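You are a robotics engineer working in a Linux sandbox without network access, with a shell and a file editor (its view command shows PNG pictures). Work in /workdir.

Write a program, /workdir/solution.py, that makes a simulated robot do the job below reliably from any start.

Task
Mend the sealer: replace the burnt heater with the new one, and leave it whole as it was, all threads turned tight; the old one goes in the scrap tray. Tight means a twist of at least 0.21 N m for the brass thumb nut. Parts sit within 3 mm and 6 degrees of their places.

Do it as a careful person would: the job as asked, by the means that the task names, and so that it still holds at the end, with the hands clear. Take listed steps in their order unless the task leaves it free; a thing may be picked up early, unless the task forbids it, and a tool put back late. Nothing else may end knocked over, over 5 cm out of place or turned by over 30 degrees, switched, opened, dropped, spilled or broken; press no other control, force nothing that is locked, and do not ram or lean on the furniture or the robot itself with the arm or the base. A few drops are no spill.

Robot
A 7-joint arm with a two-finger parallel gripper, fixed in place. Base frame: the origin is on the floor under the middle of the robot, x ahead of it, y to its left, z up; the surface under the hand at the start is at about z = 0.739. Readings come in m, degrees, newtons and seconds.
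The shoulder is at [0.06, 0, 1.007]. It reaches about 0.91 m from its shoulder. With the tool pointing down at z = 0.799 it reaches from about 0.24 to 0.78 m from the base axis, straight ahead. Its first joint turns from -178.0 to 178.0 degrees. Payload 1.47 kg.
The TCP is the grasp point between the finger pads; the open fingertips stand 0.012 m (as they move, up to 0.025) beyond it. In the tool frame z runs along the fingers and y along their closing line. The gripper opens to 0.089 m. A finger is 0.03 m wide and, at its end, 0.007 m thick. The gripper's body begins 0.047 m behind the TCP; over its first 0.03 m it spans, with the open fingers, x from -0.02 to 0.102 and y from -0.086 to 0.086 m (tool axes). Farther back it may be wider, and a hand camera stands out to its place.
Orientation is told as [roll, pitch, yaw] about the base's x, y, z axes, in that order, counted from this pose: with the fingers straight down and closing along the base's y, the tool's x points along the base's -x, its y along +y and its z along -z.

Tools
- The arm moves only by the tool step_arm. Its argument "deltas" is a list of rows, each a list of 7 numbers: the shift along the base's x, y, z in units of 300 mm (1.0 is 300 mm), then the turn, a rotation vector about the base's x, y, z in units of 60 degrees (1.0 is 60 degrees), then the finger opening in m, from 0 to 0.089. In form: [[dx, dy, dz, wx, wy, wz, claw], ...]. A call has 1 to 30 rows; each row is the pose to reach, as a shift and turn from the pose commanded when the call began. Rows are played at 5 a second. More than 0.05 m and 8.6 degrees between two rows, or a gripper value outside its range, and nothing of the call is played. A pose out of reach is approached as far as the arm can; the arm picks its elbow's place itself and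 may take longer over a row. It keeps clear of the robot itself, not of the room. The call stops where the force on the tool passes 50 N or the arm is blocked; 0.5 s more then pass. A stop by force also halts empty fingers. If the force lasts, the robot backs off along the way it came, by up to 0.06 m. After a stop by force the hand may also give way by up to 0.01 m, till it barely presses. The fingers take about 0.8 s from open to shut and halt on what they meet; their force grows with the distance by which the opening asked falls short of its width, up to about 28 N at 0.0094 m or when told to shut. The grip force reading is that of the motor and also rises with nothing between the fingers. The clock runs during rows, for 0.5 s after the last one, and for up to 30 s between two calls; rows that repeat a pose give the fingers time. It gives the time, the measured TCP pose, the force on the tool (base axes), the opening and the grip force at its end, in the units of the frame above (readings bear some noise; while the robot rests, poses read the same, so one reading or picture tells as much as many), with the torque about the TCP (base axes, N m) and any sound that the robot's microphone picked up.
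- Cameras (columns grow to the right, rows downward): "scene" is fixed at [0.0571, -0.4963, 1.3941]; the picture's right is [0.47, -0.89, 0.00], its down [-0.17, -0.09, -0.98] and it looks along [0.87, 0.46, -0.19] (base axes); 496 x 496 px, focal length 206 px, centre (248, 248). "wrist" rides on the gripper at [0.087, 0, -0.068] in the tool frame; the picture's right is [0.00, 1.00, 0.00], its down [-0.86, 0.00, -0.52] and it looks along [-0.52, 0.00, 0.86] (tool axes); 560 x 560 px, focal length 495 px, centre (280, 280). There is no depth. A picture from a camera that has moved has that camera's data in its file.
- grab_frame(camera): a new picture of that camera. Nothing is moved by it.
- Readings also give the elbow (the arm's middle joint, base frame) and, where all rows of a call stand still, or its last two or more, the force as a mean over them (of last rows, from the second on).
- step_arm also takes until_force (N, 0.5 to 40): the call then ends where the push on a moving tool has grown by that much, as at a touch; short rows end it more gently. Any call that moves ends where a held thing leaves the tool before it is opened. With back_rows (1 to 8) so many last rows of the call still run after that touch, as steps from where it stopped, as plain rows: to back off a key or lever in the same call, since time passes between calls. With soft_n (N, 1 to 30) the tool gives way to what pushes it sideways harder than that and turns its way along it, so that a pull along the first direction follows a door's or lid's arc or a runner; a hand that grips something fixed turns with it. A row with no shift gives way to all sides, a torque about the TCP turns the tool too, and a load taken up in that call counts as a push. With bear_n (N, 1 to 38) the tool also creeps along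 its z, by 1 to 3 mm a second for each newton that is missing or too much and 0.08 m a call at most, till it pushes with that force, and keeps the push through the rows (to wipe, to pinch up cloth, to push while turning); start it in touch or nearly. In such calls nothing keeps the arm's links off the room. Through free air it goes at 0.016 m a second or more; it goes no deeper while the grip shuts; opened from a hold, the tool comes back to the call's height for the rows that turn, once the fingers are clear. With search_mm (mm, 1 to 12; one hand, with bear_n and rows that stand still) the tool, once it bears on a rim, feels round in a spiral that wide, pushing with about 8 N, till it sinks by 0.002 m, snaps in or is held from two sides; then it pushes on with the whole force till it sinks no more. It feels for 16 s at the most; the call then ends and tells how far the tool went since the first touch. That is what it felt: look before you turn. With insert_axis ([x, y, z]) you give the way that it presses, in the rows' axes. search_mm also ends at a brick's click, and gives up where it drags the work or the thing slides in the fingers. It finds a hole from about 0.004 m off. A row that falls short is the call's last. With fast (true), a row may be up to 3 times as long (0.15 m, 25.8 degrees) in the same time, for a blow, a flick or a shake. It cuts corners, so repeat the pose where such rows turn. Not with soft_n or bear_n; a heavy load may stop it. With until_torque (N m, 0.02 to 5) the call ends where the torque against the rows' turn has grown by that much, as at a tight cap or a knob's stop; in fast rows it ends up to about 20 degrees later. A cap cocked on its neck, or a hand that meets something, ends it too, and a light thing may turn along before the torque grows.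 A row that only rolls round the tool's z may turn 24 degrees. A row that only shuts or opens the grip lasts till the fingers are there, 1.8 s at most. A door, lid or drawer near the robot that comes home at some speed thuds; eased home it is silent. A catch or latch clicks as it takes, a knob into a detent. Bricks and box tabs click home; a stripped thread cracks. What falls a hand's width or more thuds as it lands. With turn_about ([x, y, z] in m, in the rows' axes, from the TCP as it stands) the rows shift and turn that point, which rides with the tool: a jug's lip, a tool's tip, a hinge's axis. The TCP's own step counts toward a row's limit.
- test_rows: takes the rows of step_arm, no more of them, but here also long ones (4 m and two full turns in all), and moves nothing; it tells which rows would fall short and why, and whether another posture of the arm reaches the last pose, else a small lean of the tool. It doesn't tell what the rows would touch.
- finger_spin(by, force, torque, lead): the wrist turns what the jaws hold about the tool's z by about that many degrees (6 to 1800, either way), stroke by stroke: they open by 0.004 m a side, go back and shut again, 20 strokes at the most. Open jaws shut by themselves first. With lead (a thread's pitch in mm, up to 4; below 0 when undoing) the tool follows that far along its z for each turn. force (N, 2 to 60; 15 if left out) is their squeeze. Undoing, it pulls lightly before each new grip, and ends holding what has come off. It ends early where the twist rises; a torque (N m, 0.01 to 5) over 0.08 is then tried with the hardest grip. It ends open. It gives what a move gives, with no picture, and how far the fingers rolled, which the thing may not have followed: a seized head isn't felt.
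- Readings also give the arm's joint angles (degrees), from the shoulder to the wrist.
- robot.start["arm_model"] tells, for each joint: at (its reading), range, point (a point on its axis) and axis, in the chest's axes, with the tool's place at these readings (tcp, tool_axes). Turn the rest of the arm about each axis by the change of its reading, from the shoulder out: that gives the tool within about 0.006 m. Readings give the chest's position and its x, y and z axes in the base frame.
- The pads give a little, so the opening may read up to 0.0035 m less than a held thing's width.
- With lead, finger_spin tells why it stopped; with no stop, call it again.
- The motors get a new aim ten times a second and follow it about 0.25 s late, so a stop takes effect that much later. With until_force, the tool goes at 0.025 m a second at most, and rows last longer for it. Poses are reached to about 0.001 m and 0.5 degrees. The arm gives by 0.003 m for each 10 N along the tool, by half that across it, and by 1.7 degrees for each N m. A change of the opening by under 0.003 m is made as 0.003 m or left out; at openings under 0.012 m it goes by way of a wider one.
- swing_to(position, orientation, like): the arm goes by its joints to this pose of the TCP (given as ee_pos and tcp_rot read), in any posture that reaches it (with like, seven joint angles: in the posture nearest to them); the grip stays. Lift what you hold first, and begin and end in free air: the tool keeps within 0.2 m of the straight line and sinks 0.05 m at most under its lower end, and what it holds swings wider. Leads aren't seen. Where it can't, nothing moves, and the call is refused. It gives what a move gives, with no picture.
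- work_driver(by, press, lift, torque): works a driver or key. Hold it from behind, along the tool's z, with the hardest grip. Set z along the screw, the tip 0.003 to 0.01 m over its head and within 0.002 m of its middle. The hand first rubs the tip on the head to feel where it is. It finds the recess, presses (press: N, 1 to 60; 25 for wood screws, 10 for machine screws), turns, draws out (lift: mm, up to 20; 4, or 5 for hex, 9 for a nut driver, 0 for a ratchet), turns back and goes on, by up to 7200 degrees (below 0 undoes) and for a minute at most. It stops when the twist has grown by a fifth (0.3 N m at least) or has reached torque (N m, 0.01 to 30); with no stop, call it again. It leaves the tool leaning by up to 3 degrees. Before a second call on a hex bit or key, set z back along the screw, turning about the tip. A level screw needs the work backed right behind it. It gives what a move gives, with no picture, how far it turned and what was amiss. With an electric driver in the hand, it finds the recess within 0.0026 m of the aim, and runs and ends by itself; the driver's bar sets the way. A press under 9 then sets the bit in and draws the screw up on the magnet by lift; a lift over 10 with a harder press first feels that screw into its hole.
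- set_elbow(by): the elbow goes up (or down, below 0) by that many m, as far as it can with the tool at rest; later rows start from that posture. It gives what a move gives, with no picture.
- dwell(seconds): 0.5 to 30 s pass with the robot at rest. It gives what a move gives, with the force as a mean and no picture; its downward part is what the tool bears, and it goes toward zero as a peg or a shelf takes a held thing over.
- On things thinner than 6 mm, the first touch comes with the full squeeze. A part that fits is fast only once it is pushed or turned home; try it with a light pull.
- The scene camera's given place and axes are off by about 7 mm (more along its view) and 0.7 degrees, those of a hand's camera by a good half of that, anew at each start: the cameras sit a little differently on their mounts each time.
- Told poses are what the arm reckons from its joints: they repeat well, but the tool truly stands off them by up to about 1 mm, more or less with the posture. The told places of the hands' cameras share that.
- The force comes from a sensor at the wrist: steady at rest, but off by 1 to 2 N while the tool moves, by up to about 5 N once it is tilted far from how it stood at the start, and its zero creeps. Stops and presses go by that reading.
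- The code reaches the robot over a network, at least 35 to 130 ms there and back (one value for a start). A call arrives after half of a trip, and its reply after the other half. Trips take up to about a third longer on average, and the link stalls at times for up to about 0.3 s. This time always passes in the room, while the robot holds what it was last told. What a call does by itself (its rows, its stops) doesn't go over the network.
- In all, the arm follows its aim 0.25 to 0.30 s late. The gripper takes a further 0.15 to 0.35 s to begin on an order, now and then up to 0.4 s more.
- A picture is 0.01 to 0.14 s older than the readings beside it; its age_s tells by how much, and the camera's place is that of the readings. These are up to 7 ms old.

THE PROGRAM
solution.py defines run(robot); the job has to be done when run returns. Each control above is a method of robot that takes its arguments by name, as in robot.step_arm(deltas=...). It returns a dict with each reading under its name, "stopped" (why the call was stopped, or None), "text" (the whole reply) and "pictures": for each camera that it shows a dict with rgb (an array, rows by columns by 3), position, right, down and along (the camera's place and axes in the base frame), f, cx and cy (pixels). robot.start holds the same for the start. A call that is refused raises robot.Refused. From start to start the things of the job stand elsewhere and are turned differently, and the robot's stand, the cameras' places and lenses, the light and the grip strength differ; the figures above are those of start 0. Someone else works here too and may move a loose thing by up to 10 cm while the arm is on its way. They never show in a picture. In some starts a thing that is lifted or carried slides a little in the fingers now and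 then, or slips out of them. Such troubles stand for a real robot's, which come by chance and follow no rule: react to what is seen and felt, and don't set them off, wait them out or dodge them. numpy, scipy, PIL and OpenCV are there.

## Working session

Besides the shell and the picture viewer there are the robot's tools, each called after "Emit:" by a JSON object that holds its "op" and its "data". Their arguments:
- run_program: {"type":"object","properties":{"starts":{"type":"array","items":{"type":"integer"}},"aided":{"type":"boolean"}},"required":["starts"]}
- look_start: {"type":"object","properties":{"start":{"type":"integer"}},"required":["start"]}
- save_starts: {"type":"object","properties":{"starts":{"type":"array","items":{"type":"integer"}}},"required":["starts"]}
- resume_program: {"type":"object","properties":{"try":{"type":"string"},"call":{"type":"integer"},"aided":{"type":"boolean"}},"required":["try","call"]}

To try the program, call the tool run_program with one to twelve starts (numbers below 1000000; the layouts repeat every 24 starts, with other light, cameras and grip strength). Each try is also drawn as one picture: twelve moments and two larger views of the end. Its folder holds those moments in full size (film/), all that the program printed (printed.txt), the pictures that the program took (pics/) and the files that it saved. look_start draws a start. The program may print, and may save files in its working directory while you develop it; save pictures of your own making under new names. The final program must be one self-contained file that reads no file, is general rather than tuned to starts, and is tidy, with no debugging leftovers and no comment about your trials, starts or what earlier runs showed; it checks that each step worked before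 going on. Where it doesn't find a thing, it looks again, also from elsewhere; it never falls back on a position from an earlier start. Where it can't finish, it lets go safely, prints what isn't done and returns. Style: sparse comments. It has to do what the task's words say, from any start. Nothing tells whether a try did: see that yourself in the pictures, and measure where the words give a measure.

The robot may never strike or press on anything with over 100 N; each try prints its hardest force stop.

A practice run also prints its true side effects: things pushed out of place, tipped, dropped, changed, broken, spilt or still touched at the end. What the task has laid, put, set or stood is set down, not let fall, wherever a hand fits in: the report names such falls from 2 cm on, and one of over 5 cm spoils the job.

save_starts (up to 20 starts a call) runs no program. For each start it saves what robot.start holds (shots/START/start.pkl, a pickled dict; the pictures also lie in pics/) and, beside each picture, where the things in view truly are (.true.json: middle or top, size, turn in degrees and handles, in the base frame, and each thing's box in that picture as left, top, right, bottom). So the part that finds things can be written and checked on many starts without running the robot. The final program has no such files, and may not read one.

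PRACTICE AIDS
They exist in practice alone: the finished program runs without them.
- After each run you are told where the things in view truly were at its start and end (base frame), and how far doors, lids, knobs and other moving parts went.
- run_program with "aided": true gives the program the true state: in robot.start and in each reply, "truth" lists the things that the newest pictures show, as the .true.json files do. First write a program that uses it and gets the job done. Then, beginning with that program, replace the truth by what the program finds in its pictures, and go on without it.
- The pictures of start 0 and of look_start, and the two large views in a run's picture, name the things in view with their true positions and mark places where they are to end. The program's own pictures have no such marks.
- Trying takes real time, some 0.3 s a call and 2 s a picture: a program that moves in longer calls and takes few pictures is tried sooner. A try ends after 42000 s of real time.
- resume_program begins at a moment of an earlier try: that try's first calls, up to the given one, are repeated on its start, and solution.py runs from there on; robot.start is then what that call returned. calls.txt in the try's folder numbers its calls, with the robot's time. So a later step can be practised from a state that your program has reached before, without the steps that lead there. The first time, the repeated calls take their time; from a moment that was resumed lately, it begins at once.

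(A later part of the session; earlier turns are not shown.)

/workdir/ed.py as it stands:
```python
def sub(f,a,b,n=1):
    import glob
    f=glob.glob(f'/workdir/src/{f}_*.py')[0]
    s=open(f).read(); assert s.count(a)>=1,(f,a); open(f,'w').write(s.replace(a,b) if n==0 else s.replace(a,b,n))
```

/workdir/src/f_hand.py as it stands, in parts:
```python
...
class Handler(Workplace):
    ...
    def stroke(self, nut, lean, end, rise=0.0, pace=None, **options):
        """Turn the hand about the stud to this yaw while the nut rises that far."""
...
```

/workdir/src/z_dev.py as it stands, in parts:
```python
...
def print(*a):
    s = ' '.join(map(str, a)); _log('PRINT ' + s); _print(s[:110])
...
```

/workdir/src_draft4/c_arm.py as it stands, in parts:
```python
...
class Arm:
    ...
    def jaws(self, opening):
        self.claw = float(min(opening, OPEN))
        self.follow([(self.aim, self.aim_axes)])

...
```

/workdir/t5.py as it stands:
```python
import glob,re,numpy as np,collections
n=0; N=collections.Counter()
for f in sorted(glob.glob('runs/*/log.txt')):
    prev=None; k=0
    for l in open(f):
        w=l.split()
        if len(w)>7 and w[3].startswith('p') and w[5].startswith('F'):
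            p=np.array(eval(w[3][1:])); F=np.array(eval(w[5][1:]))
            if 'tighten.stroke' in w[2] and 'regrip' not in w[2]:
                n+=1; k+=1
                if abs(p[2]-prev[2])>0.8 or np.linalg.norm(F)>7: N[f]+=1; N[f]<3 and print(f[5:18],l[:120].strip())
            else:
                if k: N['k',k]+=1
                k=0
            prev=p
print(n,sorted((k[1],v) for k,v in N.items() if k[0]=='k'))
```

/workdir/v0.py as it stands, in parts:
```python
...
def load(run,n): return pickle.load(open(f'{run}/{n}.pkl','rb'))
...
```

```bash
cd /workdir && cat harness/tight.py; cat cy2.py; python3 cy2.py '030*' | tail -30
```

```text
# ---- harness: loosen and tighten a nut many times, in several ways ----
import time, json
def _run(robot):
    global NUT
    job = Repair(robot); arm = job.arm
    job.attempt(job.prepare, tries=3)
    rng = np.random.default_rng(int(abs(job.sealer.origin[0]) * 1e6) + SEED)
    nut = job.nuts[0]; lean0, low, high = job.turning_range(nut); mid = (low + high) / 2; base = NUT
    steps = job.steps()
    if SNUG: job.tighten = lambda *a: True
    for i in SETUP: job.attempt(*steps[i][1:])
    nut.place = nut.seat.copy()
    job.grip_on_stud(nut, lean0, mid); job.let_go(0.009)
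    out = open('cycles.txt', 'w'); t0 = time.time()
    def sync():
        job.hold = None; arm.jaws(0.04); arm.move(rest=1); arm.aim, arm.aim_axes = arm.tcp, arm.axes
    def grip(lean, yaw, squeeze=0.0):
        job.hold = None; arm.jaws(0.0385)
        arm.move(*grasp_pose(NUT, nut.seat, hand_yaw(arm.aim_axes), lean), angle=4) if abs(arm.aim_axes[2, 2] + np.cos(np.radians(lean))) > .002 else None
        job.stroke(nut, lean, yaw); idle = job.twist_on(nut); arm.jaws(squeeze); return idle
    for k in range(CYCLES):
        name = list(VARIANTS)[k % len(VARIANTS)]; v = VARIANTS[name]; R = dict(v=name, tw=[], dz=[], stop=[], g=[], F=[])
        lean = max(lean0, v.get('lean', 0)); NUT = base._replace(depth=v.get('depth', base.depth)); nut.place = nut.seat.copy()
        try:
            y = mid + rng.uniform(-30, 0); grip(lean, y); z = arm.tcp[2]
            s = job.stroke(nut, lean, y + 20, pace=4); R['open'] = [round((arm.tcp[2] - z) * 1000, 1), s]
            if s: sync(); out.write(json.dumps(R) + '\n'); continue
            job.stroke(nut, lean, y + rng.uniform(45, 60)); z = arm.tcp[2]
            s = job.stroke(nut, lean, y - 40, pace=5, until_torque=0.15); R['down'] = [round((arm.tcp[2] - z) * 1000, 1), s, round(job.twist_on(nut), 2)]
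            if s and 'torque' not in s: sync()
            y = mid + 20 + rng.uniform(-15, 15) + v.get('spin', 0)
            def note(s):
                global _z
                R['tw'].append(round(job.twist_on(nut) - idle, 2)); R['dz'].append(round((arm.tcp[2] - _z) * 1000, 1)); _z = arm.tcp[2]
                R['g'].append(round(arm.gap * 1000, 1)); R['F'].append(round(float(np.linalg.norm(arm.force)), 1))
                if s and 'torque' not in s: R['stop'].append(s)
            global _z
            idle = grip(lean, y, v.get('squeeze', 0.0)); _z = arm.tcp[2]
            if v['how'] == 'steps':
                for yaw in y - np.arange(v['step'], 41, v['step']):
                    note(job.stroke(nut, lean, yaw, pace=v['step'] + 1))
                    if R['stop'] or sum(R['tw'][-3:]) / 3 > FINAL_TWIST: break
            elif v['how'] == 'sweep':
                note(job.stroke(nut, lean, y - 40, pace=v['pace'], until_torque=v['torque']))
            elif v['how'] == 'spin':
                r = robot.finger_spin(by=v['by'], force=v['force'], torque=v['torque']); arm.read(r); R['text'] = r['text'][-400:] if k < 12 else ''
                R['stop'] = [r['stopped']] if r['stopped'] and 'limit' in r['stopped'] else []; R['why'] = r['stopped']
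                sync()
            R['turned'] = round(wrap(y - hand_yaw(arm.axes)), 1)
            job.hold = None; arm.jaws(0.0385)
            if k % 7 == 0:
                ts = [t for t in robot.grab_frame(camera='wrist')['truth'] if t['name'] == 'brass thumb nut' and is_near(np.array(t['centre']), [nut.seat])]
                R['yaw'] = ts and ts[0]['yaw']
            if R['stop'] or np.linalg.norm(arm.aim - arm.tcp) > 0.0012: sync()
        except (Failure, robot.Refused) as e:
            R['err'] = str(e); sync()
        out.write(json.dumps(R) + '\n'); out.flush()
    _print('cycles', k + 1, 'real s', round(time.time() - t0))
import glob,json,sys
for f in sorted(glob.glob(f'runs/{sys.argv[1]}/cycles.txt')):
    C=[json.loads(l) for l in open(f)]
    for i,c in enumerate(C):
        bad=[k for k in ('open','down') if k in c and (c[k][0]>0.9 or c[k][1] and 'torque' not in c[k][1])]
        if bad or c['tw'] and (max(c['dz'])>0.7 or c['stop']):
            j=max(range(len(c['dz'])),key=lambda j:c['dz'][j]) if c['dz'] else 0
            print(f[14:17],i,c['v'],[(k,c[k][0],(c[k][1] or '')[55:68]) for k in bad],c['tw'][:j+1],c['dz'][j:j+1],[s[15:17]+s[55:68] for s in c['stop']],c.get('turned'))
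    print('  ',f[14:17],'yaws',' '.join(f"{c['yaw']:.0f}" for c in C if c.get('yaw')))
118 54 A [] [0.16] [-0.1] ['2:t at 167 N (t'] 6.3
   118 yaws -91 -93 -93 -92 -91 -92 -93 -92 -124 -121 -119 -117
120 45 A [('open', -0.4, 't at 50 N (th')] [] [] [] None
   120 yaws -49 -49 -49 -49 -50 -50 -50 -49 -50 -50 -50 -49
   121 yaws -113 -110 -111 -109 -109 -109 -111 -112 -110 -110 -110 -109
   124 yaws -61 -60 -60 -61 -60 -61 -60 -60 -59 -60 -59 -60
   132 yaws -68 -67 -69 -67 -69 -67 -68 -68 -68 -68 -68 -69
134 54 A [] [0.13] [0.0] ['2:t at 50 N (th'] 11.8
   134 yaws -28 -29 -27 -28 -27 -28 -28 -28 -29 -29 -28 -29
   136 yaws -76 -76 -76 -76 -75 -75 -78 -76 -76 -75 -75 -76
137 0 A [] [-0.05] [-1.3] ['2:t at 50 N (th'] 0.6
   137 yaws -57 -62 -62 -92 -90 -87 -86 -84 -83 -81 -79 -78
138 11 A [] [0.16] [0.0] ['2:t at 50 N (th'] 2.3
138 15 A [] [0.15, 0.19, 0.16, 0.11, -0.01] [0.1] ['2:t at 50 N (th'] 12.5
   138 yaws -24 -22 -22 -22 -24 -22 -23 -23 -25 -23 -22 -24
   140 yaws -23 -23 -23 -22 -22 -24 -24 -23 -22 -23 -23 -22
141 12 A [] [0.05] [-1.4] ['2:t at 207 N (t'] 2.8
   141 yaws -21 -21 -73 -71 -68 -65 -63 -60 -58 -55 -53 -51
   142 yaws -109 -108 -107 -106 -107 -107 -107 -108 -106 -107 -108 -107
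```

```bash
cd /workdir && python3 cy2.py '029*' | grep -v yaws; python3 cy2.py '028*' | grep -v yaws; python3 t5.py | tail -12; tail -5 solution.py
```

```text
124 0 A [('open', 4.9, '')] [0.45] [-0.1] [] 5.2
132 11 B [] [0.35] [1.6] [] 39.1
132 120 A [] [-0.2] [-0.9] ['2:t at 50 N (th'] 1.1
136 1 B [] [0.25] [5.6] [] 39.8
137 73 B [('open', 0.4, 't at 194 N (t')] [] [] [] None
140 62 A [] [0.13] [-0.3] ['1:t at 50 N (th'] 1.4
142 95 B [('open', -2.0, 't at 185 N (t')] [] [] [] None
132 2 D [] [0.27] [4.4] [] 4.8
136 17 D [] [0.26, 0.25] [1.1] [] 22.8
009_start0/lo 413 t782 screw_on.tighten.stroke p99.7,0.2,149.4 r0.2,0.0,-159.8 F0.4,-0.3,0.1 T-0.02,-0.06,0.02 g38.4 q4,88,-19
009_start10/l 604 t1082 screw_on.tighten.stroke p100.4,-0.1,155.3 r0.0,0.0,-138.0 F0.2,0.5,1.2 T-0.05,0.05,0.00 g38.4 q10,68,-16
009_start13/l 358 t661 screw_on.tighten.stroke p100.0,0.8,155.7 r0.0,0.0,160.0 F0.1,0.1,0.3 T0.02,0.04,-0.01 g38.2 q-11,70,-24
009_start13/l 615 t1103 screw_on.tighten.stroke p-100.5,-0.0,149.5 r0.1,0.1,143.2 F0.2,-0.1,-0.2 T-0.01,0.02,-0.02 g38.2 q-12,63,-25
021_start112/ 495 t961 screw_on.screw_down.tighten.stroke p-100.2,-0.0,148.3 r0.1,-0.1,159.5 F-0.8,-0.4,-0.1 T0.19,-0.09,0.00 g29.1 q-
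022_start118/ 410 t825 screw_on.screw_down.tighten.stroke p100.0,-0.8,151.0 r0.4,-0.2,139.6 F0.4,-4.7,1.2 T-0.08,0.12,-0.04 g29.6 q-59
023_start124/ 393 t718 screw_on.screw_down.tighten.stroke p99.9,0.8,151.8 r-0.3,0.4,178.4 F2.1,-0.3,4.6 T0.08,0.05,0.25 g29.6 q-11,26,
026_start136/ 393 t739 screw_on.screw_down.tighten.stroke p100.2,-0.5,157.9 r1.0,0.1,170.6 F0.8,-8.2,15.0 T0.21,0.11,-0.01 g29.6 q-33,
026_start136/ 394 t740 screw_on.screw_down.tighten.stroke p99.9,2.1,150.6 r-0.5,0.4,166.1 F-0.1,-4.2,14.9 T0.10,0.08,-0.08 g29.2 q-33,
026_start137/ 392 t766 screw_on.screw_down.tighten.stroke p98.6,-1.6,149.8 r0.0,0.1,171.7 F1.6,-6.9,2.9 T-0.01,0.15,0.15 g32.4 q-24,30
1898 [(1, 23), (3, 15), (4, 13), (5, 9), (6, 16), (7, 44), (8, 22), (9, 17), (10, 8), (11, 5), (12, 9), (13, 6), (14, 6), (15, 1), (17, 1), (18, 4), (19, 2), (20, 2), (23, 1), (26, 15)]
            R['err'] = str(e); sync()
        out.write(json.dumps(R) + '\n'); out.flush()
    _print('cycles', k + 1, 'real s', round(time.time() - t0))
SEED=2; CYCLES=80; SETUP=[0,1,2,9,10,11]; SNUG=True
VARIANTS=dict(A=dict(how='steps',step=2))
```

```bash
cd /workdir && for s in 141 118 137; do echo == $s; grep -n -B7 -A3 "limit\|force" runs/030_start$s/log.txt | grep -v feel_bridge | grep -B7 -A3 "passed\|limit" | tail -12 | cut -c1-200; done
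```

```text
== 141
754-612 t988 _run.grip.jaws p100.1,-0.3,149.3 r0.0,-0.1,-162.7 F-0.4,-1.3,0.4 T0.29,-0.11,0.03 g29.2 q22,34,7,84,-4,63,12  
755-613 t990 _run.stroke p100.0,0.1,149.0 r0.1,0.0,-142.8 F-0.5,-1.3,0.5 T0.02,-0.19,-0.09 g28.8 q20,34,10,84,-6,63,-6  
756-614 t991 _run.stroke p100.1,0.1,149.1 r0.1,0.0,-107.3 F-0.8,-1.4,0.4 T0.24,-0.12,0.02 g28.8 q15,34,16,84,-10,63,-40  
757-615 t994 _run.stroke p100.1,0.2,148.9 r0.2,0.0,-145.8 F-0.4,-1.7,0.3 T0.03,-0.22,-0.16 g28.8 q20,34,10,84,-6,63,-3  stopped in row 11: the torque grew by the amount asked; the co
758-616 t995 _run.grip.jaws p100.1,0.2,149.0 r0.2,0.0,-145.8 F-0.9,-1.5,0.2 T0.24,-0.09,0.00 g38.2 q20,34,10,84,-6,63,-3  
759-617 t996 _run.grip.stroke p99.7,-0.5,149.0 r0.2,0.0,-127.5 F-0.8,-1.5,0.3 T0.24,-0.11,-0.02 g38.2 q18,34,13,84,-8,63,-21  
760-618 t997 _run.grip.jaws p99.9,0.2,149.1 r0.2,0.0,-127.6 F-1.3,-1.2,0.2 T0.31,-0.11,0.02 g29.5 q18,34,13,84,-8,63,-20  
761:619 t998 _run.stroke p100.9,3.5,147.7 r0.6,-0.6,-130.5 F2.0,-9.6,7.7 T0.17,0.21,0.01 g29.5 q19,35,12,82,-8,64,-17  stopped in row 2: the force on the tool passed its limit at 20
762-620 t1000 _run.jaws p100.9,3.5,147.7 r0.6,-0.5,-130.5 F-0.9,-1.3,0.2 T0.22,-0.08,-0.01 g38.9 q19,35,12,82,-8,64,-17  
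763-621 t1001 _run.sync.jaws p100.9,3.5,147.7 r0.6,-0.5,-130.5 F-0.9,-1.3,0.2 T0.23,-0.07,-0.01 g38.9 q19,35,12,82,-8,64,-17  
764-622 t1002 _run.sync p100.9,3.5,147.7 r0.6,-0.5,-130.5 F-0.8,-1.3,0.2 T0.21,-0.07,-0.01 g38.9 q19,35,12,82,-8,64,-17  
== 118
1626-1490 t2155 _run.stroke p99.9,-0.7,149.0 r0.1,-0.1,143.4 F-1.2,-1.0,1.7 T0.14,-0.15,-0.13 g28.8 q-38,39,-12,75,8,67,-14  stopped in row 9: the torque grew by the amount asked; the com
1627-1491 t2156 _run.grip.jaws p99.9,-0.7,149.0 r0.1,-0.1,143.4 F0.4,-0.3,1.2 T-0.04,0.01,-0.01 g38.0 q-38,39,-12,75,8,67,-14  
1628-1492 t2157 _run.grip.stroke p100.5,0.5,148.9 r0.2,-0.1,154.0 F0.5,-0.1,1.3 T-0.03,0.03,-0.01 g38.0 q-40,39,-10,75,7,67,-24  
1629-1493 t2158 _run.grip.jaws p100.0,-0.1,149.5 r0.2,-0.1,153.9 F-0.4,1.2,1.4 T-0.17,0.21,-0.04 g29.6 q-40,39,-10,75,7,67,-24  
1630-1494 t2159 _run.stroke p100.1,-0.0,149.4 r0.3,-0.1,152.2 F-0.2,-0.5,3.3 T-0.09,0.12,0.15 g29.6 q-39,39,-11,75,7,67,-23  
1631-1495 t2160 _run.stroke p100.0,-0.2,149.1 r0.2,0.3,150.0 F0.2,-0.4,1.9 T-0.07,0.09,0.10 g29.6 q-39,38,-11,75,7,66,-21  
1632-1496 t2161 _run.stroke p99.8,-0.2,148.9 r0.1,0.3,147.7 F0.1,-0.2,1.3 T-0.06,0.02,0.09 g29.6 q-39,38,-11,76,8,66,-19  
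1633:1497 t2162 _run.stroke p99.9,-2.2,147.9 r0.4,0.1,147.5 F2.7,-6.8,6.3 T0.03,0.17,0.07 g30.0 q-39,38,-12,76,7,66,-18  stopped in row 2: the force on the tool passed its limit at 16
1634-1498 t2164 _run.jaws p99.9,-2.3,147.9 r0.4,0.1,147.5 F0.2,-0.1,1.3 T-0.01,0.02,-0.01 g38.9 q-39,38,-12,76,7,66,-18  
1635-1499 t2164 _run.sync.jaws p99.9,-2.3,147.9 r0.4,0.1,147.5 F0.7,0.0,1.3 T-0.07,0.07,-0.02 g38.9 q-39,38,-12,76,7,66,-18  
1636-1500 t2165 _run.sync p99.9,-2.3,147.9 r0.4,0.1,147.5 F0.4,-0.0,1.2 T-0.03,0.03,-0.02 g38.9 q-39,38,-12,76,7,66,-18  
== 137
513-367 t713 _run.grip.jaws p99.7,-0.5,148.8 r0.0,-0.1,159.2 F-0.4,0.3,-0.4 T0.14,0.01,-0.06 g30.0 q-18,30,-3,89,2,60,-1  
514-368 t715 _run.stroke p99.5,-0.5,148.8 r0.0,-0.1,179.0 F-0.9,0.4,-0.4 T0.08,0.06,-0.01 g30.0 q-21,30,0,89,-0,60,-20  
515-369 t716 _run.stroke p99.1,-0.4,149.4 r0.0,-0.1,-143.6 F-2.6,1.5,-0.4 T0.10,0.07,-0.03 g30.0 q-26,31,6,89,-4,60,-55  
516-370 t720 _run.stroke p99.7,-0.2,149.0 r0.0,-0.1,154.8 F-1.1,0.7,-0.5 T0.03,0.12,-0.09 g29.6 q-18,31,-4,89,3,60,3  stopped in row 16: the torque grew by the amount asked; the co
517-371 t721 _run.grip.jaws p99.7,-0.2,149.0 r0.0,-0.1,155.2 F-0.6,0.3,-0.5 T0.08,0.04,-0.01 g38.6 q-18,31,-4,89,2,60,2  
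518-372 t722 _run.grip.stroke p100.0,-0.2,149.0 r0.1,-0.1,-168.3 F-0.4,0.6,-0.6 T0.05,0.08,0.00 g38.6 q-22,30,2,89,-1,60,-32  
519-373 t724 _run.grip.jaws p99.4,0.1,149.1 r0.2,-0.1,-168.4 F-2.4,1.8,-0.6 T-0.06,0.05,0.05 g30.0 q-22,30,2,89,-1,60,-32  
520:374 t725 _run.stroke p99.6,0.0,147.8 r0.3,-0.1,-169.4 F-2.3,2.8,-0.4 T0.19,-0.01,-0.05 g29.6 q-22,31,2,89,-1,60,-31  stopped in row 2: the force on the tool passed its limit at 50
521-375 t726 _run.jaws p99.3,0.1,148.5 r0.2,-0.1,-169.4 F-0.7,0.4,-0.4 T0.09,0.05,-0.01 g38.2 q-22,31,2,89,-1,60,-31  
522-377 t727 _run.sync.jaws p99.3,0.0,148.4 r0.2,-0.1,-169.4 F-0.8,0.4,-0.4 T0.10,0.06,-0.01 g38.2 q-22,31,2,89,-1,60,-31  
523-378 t728 _run.sync p99.3,0.0,148.4 r0.2,-0.1,-169.4 F-0.7,0.3,-0.4 T0.10,0.04,-0.01 g38.2 q-22,31,2,89,-1,60,-31  
```

```bash
cd /workdir && grep -n "^39[0-9] \|^40[0-9] \|^41[0-4] " runs/026_start136/log.txt | cut -c1-190; cat runs/026_start136/calls.txt | sed -n '392,395p' | cut -c1-400
```

```text
553:390 t736 screw_on.screw_down.tighten.stroke p100.4,-0.1,148.9 r0.2,0.0,174.8 F-1.3,-0.2,0.1 T0.14,-0.06,0.28 g30.0 q-34,33,16,85,-10,63,-11  
554:391 t737 screw_on.screw_down.tighten.stroke p100.4,-0.2,148.7 r0.2,0.0,173.0 F-0.8,0.0,0.3 T0.10,-0.04,0.26 g30.0 q-34,33,16,85,-10,63,-9  
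555:392 t738 screw_on.screw_down.tighten.stroke p100.4,-0.2,148.6 r0.2,0.0,170.8 F-0.4,-0.1,0.2 T0.08,-0.04,0.20 g29.6 q-33,33,15,85,-9,63,-7  
556:393 t739 screw_on.screw_down.tighten.stroke p100.2,-0.5,157.9 r1.0,0.1,170.6 F0.8,-8.2,15.0 T0.21,0.11,-0.01 g29.6 q-33,32,15,85,-10,64,-6  stopped in row 2: the force on the tool passed
557:394 t740 screw_on.screw_down.tighten.stroke p99.9,2.1,150.6 r-0.5,0.4,166.1 F-0.1,-4.2,14.9 T0.10,0.08,-0.08 g29.2 q-33,33,15,85,-8,63,-3  
558:395 t742 screw_on.screw_down.tighten.stroke p99.9,2.3,150.3 r-0.4,0.4,164.4 F-0.4,-4.7,14.9 T0.06,0.05,0.18 g28.8 q-33,33,14,85,-8,63,-2  
559:396 t742 screw_on.screw_down.tighten.stroke p99.8,2.6,149.8 r-0.2,0.5,162.9 F-1.8,-2.5,13.2 T0.06,0.01,0.31 g28.8 q-32,33,14,85,-8,63,0  
560:397 t744 screw_on.screw_down.tighten.stroke p99.7,2.7,149.4 r-0.5,0.8,160.8 F-0.7,-1.2,14.2 T-0.02,0.07,0.33 g29.2 q-32,32,14,85,-8,62,2  
561:398 t745 screw_on.screw_down.tighten.stroke p99.6,3.1,149.1 r-0.7,0.5,158.7 F-1.1,0.4,11.7 T0.11,-0.02,0.25 g29.6 q-32,33,13,85,-7,62,4  
562:399 t746 screw_on.screw_down.tighten.stroke p99.5,3.0,148.6 r-0.6,0.8,156.6 F-1.2,1.0,11.4 T0.08,-0.04,0.31 g29.6 q-32,32,13,86,-7,62,6  
563:400 t747 screw_on.screw_down.tighten.stroke p99.3,2.7,148.0 r-0.8,0.5,154.5 F-1.4,-1.4,11.7 T0.02,0.03,0.28 g29.6 q-32,33,12,85,-7,62,8  
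564:401 t748 screw_on.screw_down.tighten.stroke p99.3,2.8,147.6 r-0.6,0.5,152.5 F-1.4,-0.6,10.5 T0.05,-0.01,0.28 g29.6 q-31,33,12,85,-7,62,10  
565:402 t749 screw_on.screw_down.tighten.stroke p99.1,3.0,147.5 r-0.5,0.6,150.6 F-2.2,4.2,8.3 T-0.17,0.09,0.35 g30.0 q-31,33,11,85,-6,62,11  
566:403 t750 screw_on.screw_down.tighten.stroke p99.0,3.2,147.5 r-0.5,0.5,148.7 F-2.3,1.8,10.5 T-0.15,0.16,0.35 g30.0 q-30,33,11,85,-6,62,13  
567:404 t751 screw_on.screw_down.tighten.stroke p98.9,3.0,147.5 r-0.5,0.6,146.7 F-2.4,0.9,9.9 T-0.08,0.10,0.30 g30.0 q-30,32,11,85,-6,62,15  
568:405 t752 screw_on.screw_down.tighten.stroke p98.8,3.4,147.5 r-0.5,0.4,144.6 F-2.5,1.9,8.8 T-0.16,0.13,0.25 g29.6 q-30,33,10,85,-6,62,17  
569:406 t753 screw_on.screw_down.tighten.stroke p98.5,3.5,147.5 r-0.6,0.5,142.7 F-1.8,2.1,9.3 T-0.19,0.18,0.19 g29.6 q-30,33,10,85,-6,62,19  
570:407 t754 screw_on.screw_down.tighten.stroke p98.4,3.7,147.5 r-0.6,0.6,140.5 F-2.6,3.5,9.2 T-0.13,0.16,0.18 g29.6 q-29,32,10,85,-5,62,21  
571:408 t755 screw_on.screw_down.tighten.stroke p98.1,3.6,147.3 r-0.7,0.6,138.5 F-3.0,2.8,10.1 T-0.15,0.14,0.16 g29.2 q-29,32,9,86,-5,62,22  
572:409 t756 screw_on.let_go.jaws p98.1,3.6,147.3 r-0.6,0.6,138.5 F-0.8,-0.1,0.0 T0.10,-0.06,0.02 g44.4 q-29,32,9,85,-5,62,22  
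573:410 t758 screw_on.check_seated.rise.travel p99.7,-0.3,166.9 r-1.0,0.0,138.0 F-0.8,-0.1,0.2 T0.11,-0.05,0.01 g44.4 q-29,31,9,84,-4,65,23  
574:411 t759 screw_on.check_seated.jaws p99.6,-0.3,166.7 r-1.0,-0.1,138.0 F-0.8,-0.1,0.1 T0.11,-0.07,0.00 g88.4 q-29,31,9,84,-4,65,23  
575:412 LOOK screw_on.check_seated left thumb nut
577:413 t764 screw_on.take.pick_up.go_over p-159.8,-120.5,75.8 r-0.8,-0.2,-104.4 F-0.7,-0.0,-0.4 T0.09,-0.05,0.02 g88.4 q-65,35,19,95,-14,53,-116  
578:414 LOOK screw_on.take.pick_up.sight right thumb nut
392 738.2 s step_arm
393 739.3 s step_arm
394 740.5 s step_arm
395 741.5 s step_arm
```

```bash
cd /workdir && cat > t11.py <<'E'
import glob,re,numpy as np,collections
D=collections.defaultdict(list)
for f in glob.glob('runs/02[1236]_start*/log.txt'):
    prev=None
    for l in open(f):
        m=re.match(r'\d+ t\d+ (\S+) p(\S+) r(\S+) F(\S+)',l)
        if not m: continue
        p=np.array(m[2].split(','),float);F=np.array(m[4].split(','),float)
        if 'let_go' in m[1] and prev is not None: D[m[1]].append([*(p-prev[0]),prev[1][2]])
        prev=(p,F)
for k,v in D.items():
    v=np.array(v); print(k[-50:].ljust(50),len(v),'dz med %.1f min %.1f max %.1f'%(np.median(v[:,2]),v[:,2].min(),v[:,2].max()),'lat max %.1f'%np.hypot(v[:,0],v[:,1]).max(),'Fz med %.1f max %.1f'%(np.median(v[:,3]),v[:,3].max()))
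E
python3 t11.py
```

```text
remove.unscrew.regrip.let_go.jaws                  938 dz med 0.1 min -1.3 max 1.7 lat max 2.6 Fz med 0.1 max 3.5
remove.lay_aside.set_down.let_go.jaws              230 dz med 0.0 min -0.1 max 0.4 lat max 1.1 Fz med 0.2 max 1.4
scrap.take.lay_aside.set_down.let_go.jaws          37 dz med 0.0 min -0.3 max 0.3 lat max 1.1 Fz med -0.1 max 1.2
scrap.set_down.let_go.jaws                         47 dz med -0.1 min -1.3 max 0.4 lat max 1.4 Fz med 0.3 max 1.9
fit.let_go.jaws                                    188 dz med 0.0 min -1.2 max 0.5 lat max 1.6 Fz med 3.5 max 17.5
screw_on.screw_down.regrip.let_go.jaws             938 dz med 0.0 min -1.9 max 1.2 lat max 3.6 Fz med 0.1 max 4.2
screw_on.screw_down.tighten.regrip.let_go.jaws     94 dz med 0.0 min -1.6 max 0.3 lat max 1.2 Fz med 0.2 max 1.9
screw_on.let_go.jaws                               94 dz med 0.0 min -2.3 max 2.5 lat max 1.3 Fz med 0.0 max 10.1
screw_on.take.turn_over.put_tilted.let_go.jaws     1 dz med 0.0 min 0.0 max 0.0 lat max 0.0 Fz med 0.5 max 0.5
_on.take.turn_over.tip_down.put_tilted.let_go.jaws 1 dz med 0.1 min 0.1 max 0.1 lat max 0.0 Fz med 0.4 max 0.4
fit.take_stock.lay_aside.set_down.let_go.jaws      12 dz med 0.0 min 0.0 max 0.4 lat max 1.2 Fz med 0.4 max 2.1
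scrap.take_stock.lay_aside.set_down.let_go.jaws    1 dz med 0.0 min 0.0 max 0.0 lat max 0.0 Fz med 0.3 max 0.3
e.lay_out.lay_flat.tip_down.put_tilted.let_go.jaws 1 dz med 0.0 min 0.0 max 0.0 lat max 0.0 Fz med -0.1 max -0.1
```

```bash
cd /workdir && cat > t12.py <<'E'
import glob,pickle,numpy as np,sys
for d in sorted(glob.glob('runs/030_start*')):
    fs=sorted(glob.glob(d+'/*.pkl')); out=[]
    T=[pickle.load(open(f,'rb')) for f in fs]
    def pick(Ts,name):
        for t in Ts:
            r=[x for x in (t['truth'] or []) if x['name']==name]
            if len(r)==(2 if 'nut' in name else 1): return r
    o,yaw=T[-1]['sealer']; M=np.array([[-np.sin(np.radians(yaw)),np.cos(np.radians(yaw)),0],[np.cos(np.radians(yaw)),np.sin(np.radians(yaw)),0],[0,0,1]])
    s=d[-3:]
    for name in ('bearing bridge','brass thumb nut'):
        a=pick(T,name); b=[x for x in T[-1]['truth'] if x['name']==name]
        for y in b:
            x=min(a,key=lambda x:np.linalg.norm(np.array(x['centre'])-y['centre']))
            s+=f"  {name[-3:]} {np.round(M@(np.array(y['centre'])-x['centre'])*1000,1)} t{y['tilt']}"
    print(s)
print(T[-1]['truth'][:3])
E
python3 t12.py
```

```text
118  dge [1.4 0.3 0. ] t0  nut [0. 0. 0.] t0  nut [0. 0. 0.] t0
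120  dge [-0.2  1.   0. ] t0  nut [0. 0. 0.] t0
121  dge [0. 0. 0.] t0  nut [0. 0. 0.] t0  nut [0. 0. 0.] t0
124  dge [-0.1  1.   0. ] t0  nut [0. 0. 0.] t0  nut [0. 0. 0.] t0
132  dge [0. 0. 0.] t0  nut [0. 0. 0.] t0  nut [0. 0. 0.] t0
134  dge [0.8 0.6 0. ] t0  nut [0. 0. 0.] t0  nut [0. 0. 0.] t0
136  dge [-1.   0.2  0. ] t0  nut [0. 0. 0.] t0  nut [0. 0. 0.] t0
137  dge [0. 0. 0.] t0  nut [0. 0. 0.] t0  nut [0. 0. 0.] t0
138  dge [0. 0. 0.] t0  nut [0. 0. 0.] t0  nut [0. 0. 0.] t0
140  dge [0.1 1.4 0. ] t0  nut [0. 0. 0.] t0  nut [0. 0. 0.] t0
141  dge [-0.8 -0.6  0. ] t0  nut [0. 0. 0.] t0  nut [0. 0. 0.] t0
142  dge [0. 0. 0.] t0  nut [0. 0. 0.] t0  nut [0. 0. 0.] t0
[{'name': 'insulating washer', 'centre': [0.467, -0.525, 0.775], 'size': [0.057, 0.057, 0.01], 'yaw': -122.0, 'tilt': 0, 'foot_top_z': [0.77, 0.78]}, {'name': 'insulating washer', 'centre': [0.43, -0.584, 0.775], 'size': [0.057, 0.057, 0.01], 'yaw': -122.0, 'tilt': 0, 'foot_top_z': [0.77, 0.78]}, {'name': 'heater', 'centre': [0.326, -0.532, 0.741], 'size': [0.055, 0.055, 0.022], 'yaw': 154.0, 'tilt': 0, 'foot_top_z': [0.73, 0.752]}]
```

```bash
cd /workdir && cp -r src src_draft5 && python3 - <<'E'
from ed import sub
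sub('c','''    def swing(self, tcp, axes):''','''    def release(self, opening):
        """Open the jaws; the freed hand shows where a stop under load has left the aim."""
        self.jaws(opening)
        if np.linalg.norm(self.aim - self.tcp) > 0.0018:
            self.aim, self.aim_axes = self.tcp, self.axes

    def swing(self, tcp, axes):''')
sub('f','''        self.arm.jaws(width + slack)''','''        self.arm.release(width + slack)''')
sub('f','''            self.stroke(nut, lean, yaw, pace=3)
''','''            if self.stroke(nut, lean, yaw, pace=3):
                return False
''')
sub('g','''            arm.jaws(arm.gap + 0.01)''','''            arm.release(arm.gap + 0.01)''')
E
cat src/b_view.py
```

```text
def white_balanced(rgb):
    """Take out the colour cast, judged by the nearly grey mid tones."""
    small = cv2.resize(rgb, (70, 70), interpolation=cv2.INTER_AREA).reshape(-1, 3)
    greys = small[(small.min(1) > 0.7 * small.max(1)) & (small.min(1) > 35) & (small.max(1) < 160)]
    if len(greys) < 100:
        return rgb
    return rgb / np.median(greys / greys.mean(1, keepdims=True), axis=0)


class View:
    """A wrist picture with the hand's pose; `mount` is the shared correction of the camera's seat."""

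    HIDDEN, CLEAR, FINGER = 0, 1, 2

    def __init__(self, picture, tcp, axes, gap, mount):
        self.rgb = white_balanced(cv2.GaussianBlur(np.asarray(picture["rgb"], np.float32), (0, 0), 0.6))
        self.focal = picture["f"]
        self.middle = np.array([picture["cx"], picture["cy"]]) - 0.5
        self.told_eye = np.array(picture["position"], float)
        self.told_axes = np.array([picture["right"], picture["down"], picture["along"]], float).T
        self.tcp, self.tool, self.gap, self.mount = tcp, axes, gap, mount
        self.cover = np.full(self.rgb.shape[:2], self.CLEAR, np.uint8)
        tip = tip_length(gap)
        for side in (-1, 1):
            inner = gap / 2 - 0.001
            pad = lattice([-0.017, 0.017], [inner, inner + 0.013], [tip - 0.04, tip + 0.002])
            link = lattice([-0.019, 0.019], [inner, inner + 0.04], [-0.04, tip - 0.035])
            for box in (pad, link):
                pixels = self.project(tcp + box * [1, side, 1] @ axes.T)
                cv2.fillConvexPoly(self.cover, cv2.convexHull(pixels.astype(np.int32)), self.FINGER)

    @property
    def eye(self):
        return self.told_eye + self.told_axes @ self.mount[:3]

    @property
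    def axes(self):
        return self.told_axes @ turn(self.mount[3:])

    def project(self, points):
        local = (points - self.eye) @ self.axes
        return self.middle + self.focal * local[..., :2] / np.maximum(local[..., 2:], 0.005)

    def ground(self, pixels, height):
        """Where the rays through these pixels meet a level plane."""
        flat = (pixels - self.middle) / self.focal
        rays = np.concatenate([flat, np.ones_like(flat[..., :1])], -1) @ self.axes.T
        return self.eye + rays * (height - self.eye[2]) / rays[..., 2:]

    def shade(self, bodies):
        """The pixels that these bodies, each given as points, cover."""
        mask = np.zeros(self.cover.shape, np.uint8)
        for points in bodies:
            if len(points):
                cv2.fillConvexPoly(mask, cv2.convexHull(self.project(points).round().astype(np.int32)), 1)
        return mask > 0

    def sample(self, points):
        """Colours at these points, and which of them are in sight."""
        pixels = self.project(points).astype(np.float32)
        grid = pixels if pixels.ndim == 3 else pixels[None]
        colours = cv2.remap(self.rgb, grid, None, cv2.INTER_CUBIC, borderMode=cv2.BORDER_REPLICATE)
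        cover = cv2.remap(self.cover, grid, None, cv2.INTER_NEAREST).reshape(points.shape[:-1])
        between = np.abs((points - self.tcp) @ self.tool[:, 1]) < self.gap / 2 + 0.002
        return colours.reshape(points.shape), (cover == self.CLEAR) | (cover == self.FINGER) & between


def level_grid(centre, half, cell):
    steps = np.arange(-half, half + cell / 2, cell)
    return centre + lattice(steps, steps, [0.0]).reshape(len(steps), len(steps), 3)


def is_yellow(rgb):
    r, g, b = np.moveaxis(rgb, -1, 0)
    return (r > 30) & (g > 0.42 * r) & (g < 1.05 * r) & (b < 0.62 * g) & (b < 0.5 * r)


def is_brass(rgb):
    r, g, b = np.moveaxis(rgb, -1, 0)
    return is_yellow(rgb) | (np.minimum(r, g) > 200) & (b < 0.88 * g)


def is_red(rgb):
    r, g, b = np.moveaxis(rgb, -1, 0)
    return (r > 60) & (g < 0.42 * r) & (b < 0.45 * r) & (g - b < 0.17 * r)


def is_blue(rgb):
    r, g, b = np.moveaxis(rgb, -1, 0)
    return (b > 35) & (b > 1.25 * r) & (g > 1.1 * r)


def is_dark(rgb):
    return rgb.max(-1) < 75


def is_grey(rgb):
    return rgb.min(-1) > 0.6 * rgb.max(-1)


def shifted_sum(maps, layers, offsets):
    """Sum of maps[layer], each read at its offset."""
    pad = int(np.abs(offsets).max()) + 1
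    padded = np.pad(maps, ((0, 0), (pad, pad), (pad, pad)))
    rows, cols = maps.shape[1:]
    total = np.zeros((rows, cols), np.float32)
    for layer, (i, j) in zip(layers, np.rint(offsets).astype(int) + pad):
        total += padded[layer, i:i + rows, j:j + cols]
    return total


def match_outline(view, outline, face, colour, centre, half, cell, yaws=(0.0,), count=3):
    """Best (score, place, yaw) of a level outline near centre whose face points have that colour."""
    points, normals = outline
    grid = level_grid(centre, half + np.linalg.norm(points, axis=1).max(), cell)
    rgb, seen = view.sample(grid)
    tone = np.log(cv2.GaussianBlur(rgb, (0, 0), 0.7).clip(0) + 25)
    down, across = np.gradient(tone, axis=(0, 1))
    inside = ndimage.binary_erosion(seen, iterations=2)
    edges = []
    for angle in np.arange(16) * np.pi / 16:
        along = np.linalg.norm(down * np.cos(angle) + across * np.sin(angle), axis=-1)
        aside = np.linalg.norm(across * np.cos(angle) - down * np.sin(angle), axis=-1)
        strength = (along - 2 * aside).clip(0)
        edges.append(np.where(inside, strength / (strength + 0.04), 0.25))
    edges = np.array(edges, np.float32)
    tinted = np.where(seen, colour(rgb), 0.5).astype(np.float32)[None]
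    best, best_yaw = np.zeros(seen.shape), np.zeros(seen.shape)
    for yaw in yaws:
        spin = turn(UP * yaw).T
        facing = normals @ spin
        layers = np.rint(np.arctan2(facing[:, 1], facing[:, 0]) * 16 / np.pi).astype(int) % 16
        score = shifted_sum(edges, layers, (points @ spin)[:, :2] / cell) / len(points)
        score *= shifted_sum(tinted, [0] * len(face), (face @ spin)[:, :2] / cell) / len(face)
        best_yaw[score > best] = yaw
        best = np.maximum(best, score)
    best[np.abs(grid - centre).max(-1) > half] = 0.0
    peaks = np.argwhere((best == ndimage.maximum_filter(best, int(0.02 / cell))) & (best > 0.15))
    peaks = sorted(map(tuple, peaks), key=lambda at: -best[at])[:count]
    return [(best[at], grid[at], best_yaw[at]) for at in peaks]


def trace_edges(view, points, normals, span):
    """For each point the offset along its normal to the clearest edge, and that edge's strength."""
    steps = np.linspace(-span, span, 41)
    rgb, seen = view.sample(points[:, None] + normals[:, None] * steps[:, None])
    slope = ndimage.gaussian_filter1d(np.sqrt(rgb.clip(0) + 10), 1.5, axis=1, order=1, mode="nearest")
    pixel = np.linalg.norm(points - view.eye, axis=1) / view.focal
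    slope = np.linalg.norm(slope, axis=-1) * pixel[:, None] / (steps[1] - steps[0])
    best = np.argmax(slope * (1 - 0.5 * (steps / span) ** 2), axis=1)
    rows = np.arange(len(points))
    for _ in range(4):
        best = best.clip(1, len(steps) - 2)
        best += np.argmax(slope[rows[:, None], best[:, None] + [-1, 0, 1]], axis=1) - 1
    peaked = (best > 0) & (best < len(steps) - 1)
    return steps[best], slope[rows, best] * peaked, seen.all(axis=1)


def fit_outline(view, outline, place, yaw=0.0, turns=False, span=0.002):
    """Settle a level outline on the picture's edges: place, yaw and the share of it that fits."""
    pixel = np.linalg.norm(place - view.eye) / view.focal
    growth, share = 0.0, 0.0
    for reach in (max(span, 3 * pixel), max(span / 2, 2.5 * pixel), 2.5 * pixel):
        points, normals = (part @ turn(UP * yaw).T for part in outline)
        offsets, strength, seen = trace_edges(view, place + points + growth * normals, normals, reach)
        used = seen & (strength > 0.12)
        if used.sum() < 0.25 * len(points):
            return place, yaw, 0.0
        terms = np.column_stack([normals[:, :2], np.ones(len(points)), np.cross(points, normals)[:, 2] * turns])
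        weights = used.astype(float)
        for _ in range(8):
            step = np.linalg.lstsq(terms * weights[:, None], offsets * weights, rcond=None)[0]
            errors = (offsets - terms @ step) / pixel
            weights = used / np.sqrt(1 + (errors / 0.5) ** 2)
        place = place + [step[0], step[1], 0.0]
        growth += step[2]
        yaw += np.degrees(step[3])
        share = (used & (np.abs(errors) < 1.2)).sum() / max(seen.sum(), 0.6 * len(points))
    return place, yaw, share


class Sealer:
    """The sealer's frame: origin on the bench, yaw facing away from the robot, u to the left."""

    def __init__(self, origin, yaw):
        self.origin, self.yaw = np.array(origin, float), yaw

    def at(self, u=0.0, back=0.0, height=0.0):
        return self.origin + heading(self.yaw + 90) * u + heading(self.yaw) * back + UP * height

    def points(self, local):
        return self.origin + local @ np.array([heading(self.yaw + 90), heading(self.yaw), UP])


def spot_sealer(views, bench):
    """Two brass nuts the right way apart over a blue base, or None."""
    nuts = []
    for view in views:
        centre = view.ground(view.middle, bench + NUT_TOP)
        nuts += match_outline(view, circle(NUT_RIM, 32), circle(0.009, 12)[0], is_brass, centre, 0.33, 0.0015)
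    base = lattice([-0.1, -0.09, -0.08, 0.08, 0.09, 0.1], [-0.028, -0.02, 0.02, 0.028], [BASE_TOP])
    best, best_score = None, 0.0
    for (first, a, _), (second, b, _) in combinations(nuts, 2):
        misfit = abs(np.linalg.norm(a - b) - 2 * STUD_U)
        if misfit > 0.016 or min(first, second) < 0.5:
            continue
        origin = (a + b) / 2 - UP * NUT_TOP
        sealer = Sealer(origin, yaw_of(origin) + wrap(yaw_of(a - b) + 90 - yaw_of(origin), 180))
        samples = [view.sample(sealer.points(base)) for view in views]
        blue = np.any([is_blue(rgb) & seen for rgb, seen in samples], axis=0).mean()
        if blue > 0.3 and first + second + blue - 10 * misfit > best_score:
            best, best_score = sealer, first + second + blue - 10 * misfit
    return best


class BenchMap:
    """Which cells of the bench around the sealer look bare, and where the leaflet stands."""

    CELL, HALF = 0.004, 0.6

    def __init__(self, views, sealer):
        self.grid = level_grid(sealer.origin, self.HALF, self.CELL)
        self.bare = np.zeros(self.grid.shape[:2], bool)
        self.white = self.bare.copy()
        near = np.linalg.norm(self.grid - sealer.origin, axis=-1) < 0.25
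        samples = [view.sample(self.grid) for view in views]
        level = np.median(np.concatenate([rgb[seen & near].mean(-1) for rgb, seen in samples]))
        for rgb, seen in samples:
            tone = cv2.blur(rgb, (3, 3))
            light = tone.mean(-1)
            even = ndimage.morphological_gradient(light, 3) < 0.25 * level
            neutral = tone.min(-1) > 0.8 * tone.max(-1)
            self.bare |= ndimage.binary_opening(seen & even & neutral & (light > 0.45 * level) & (light < 1.6 * level),
                                                iterations=4)
            self.white |= seen & is_grey(rgb) & (rgb.mean(-1) > 1.6 * level)
        labels = ndimage.label(self.bare)[0]
        self.bare = labels == np.bincount(labels[near & self.bare], minlength=2).argmax()
        hull = cv2.convexHull(np.argwhere(self.bare)[:, ::-1].astype(np.int32))
        top = cv2.fillConvexPoly(np.zeros(self.bare.shape, np.uint8), hull, 1)
        self.edge_distance = ndimage.distance_transform_edt(np.pad(top, 1))[1:-1, 1:-1] * self.CELL

    def margin(self, points):
        """How far these points lie inside the part of the bench that was seen."""
        cells = np.rint((points - self.grid[0, 0])[..., :2] / self.CELL).astype(int).clip(0, len(self.grid) - 1)
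        return self.edge_distance[cells[..., 0], cells[..., 1]]

    def leaflet(self, facing):
        """Points on the leaflet's two sheets, found by its white front edge with bare bench around."""
        sheet = lattice([0.006, 0.012], np.linspace(-0.2, 0.2, 21), [0.0])
        front = lattice([-0.02], np.linspace(-0.2, 0.2, 21), [0.0])
        ends = lattice([0.0, 0.01], [-0.26, -0.24, 0.24, 0.26], [0.0])
        maps = np.array([self.white, self.bare], np.float32)
        best = (0.0, None, None)
        for yaw in facing + np.arange(-40, 41, 2.0):
            to_cells = turn(UP * yaw).T[:, :2] / self.CELL
            white, before, beside = (shifted_sum(maps, [layer] * len(points), points @ to_cells) / len(points)
                                     for layer, points in ((0, sheet), (1, front), (1, ends)))
            score = white * (0.3 + before) * (0.3 + beside) * (self.edge_distance > 0.0)
            if score.max() > best[0]:
                best = (score.max(), self.grid[np.unravel_index(score.argmax(), score.shape)], yaw)
        score, foot, yaw = best
        if score < 0.3:
            return np.zeros((0, 3))
        slope, along = lattice(np.linspace(-1, 1, 29), np.linspace(-0.22, 0.22, 23)).T
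        return foot + np.column_stack([0.096 * (1 + slope), along, 0.265 * (1 - np.abs(slope))]) @ turn(UP * yaw).T
```

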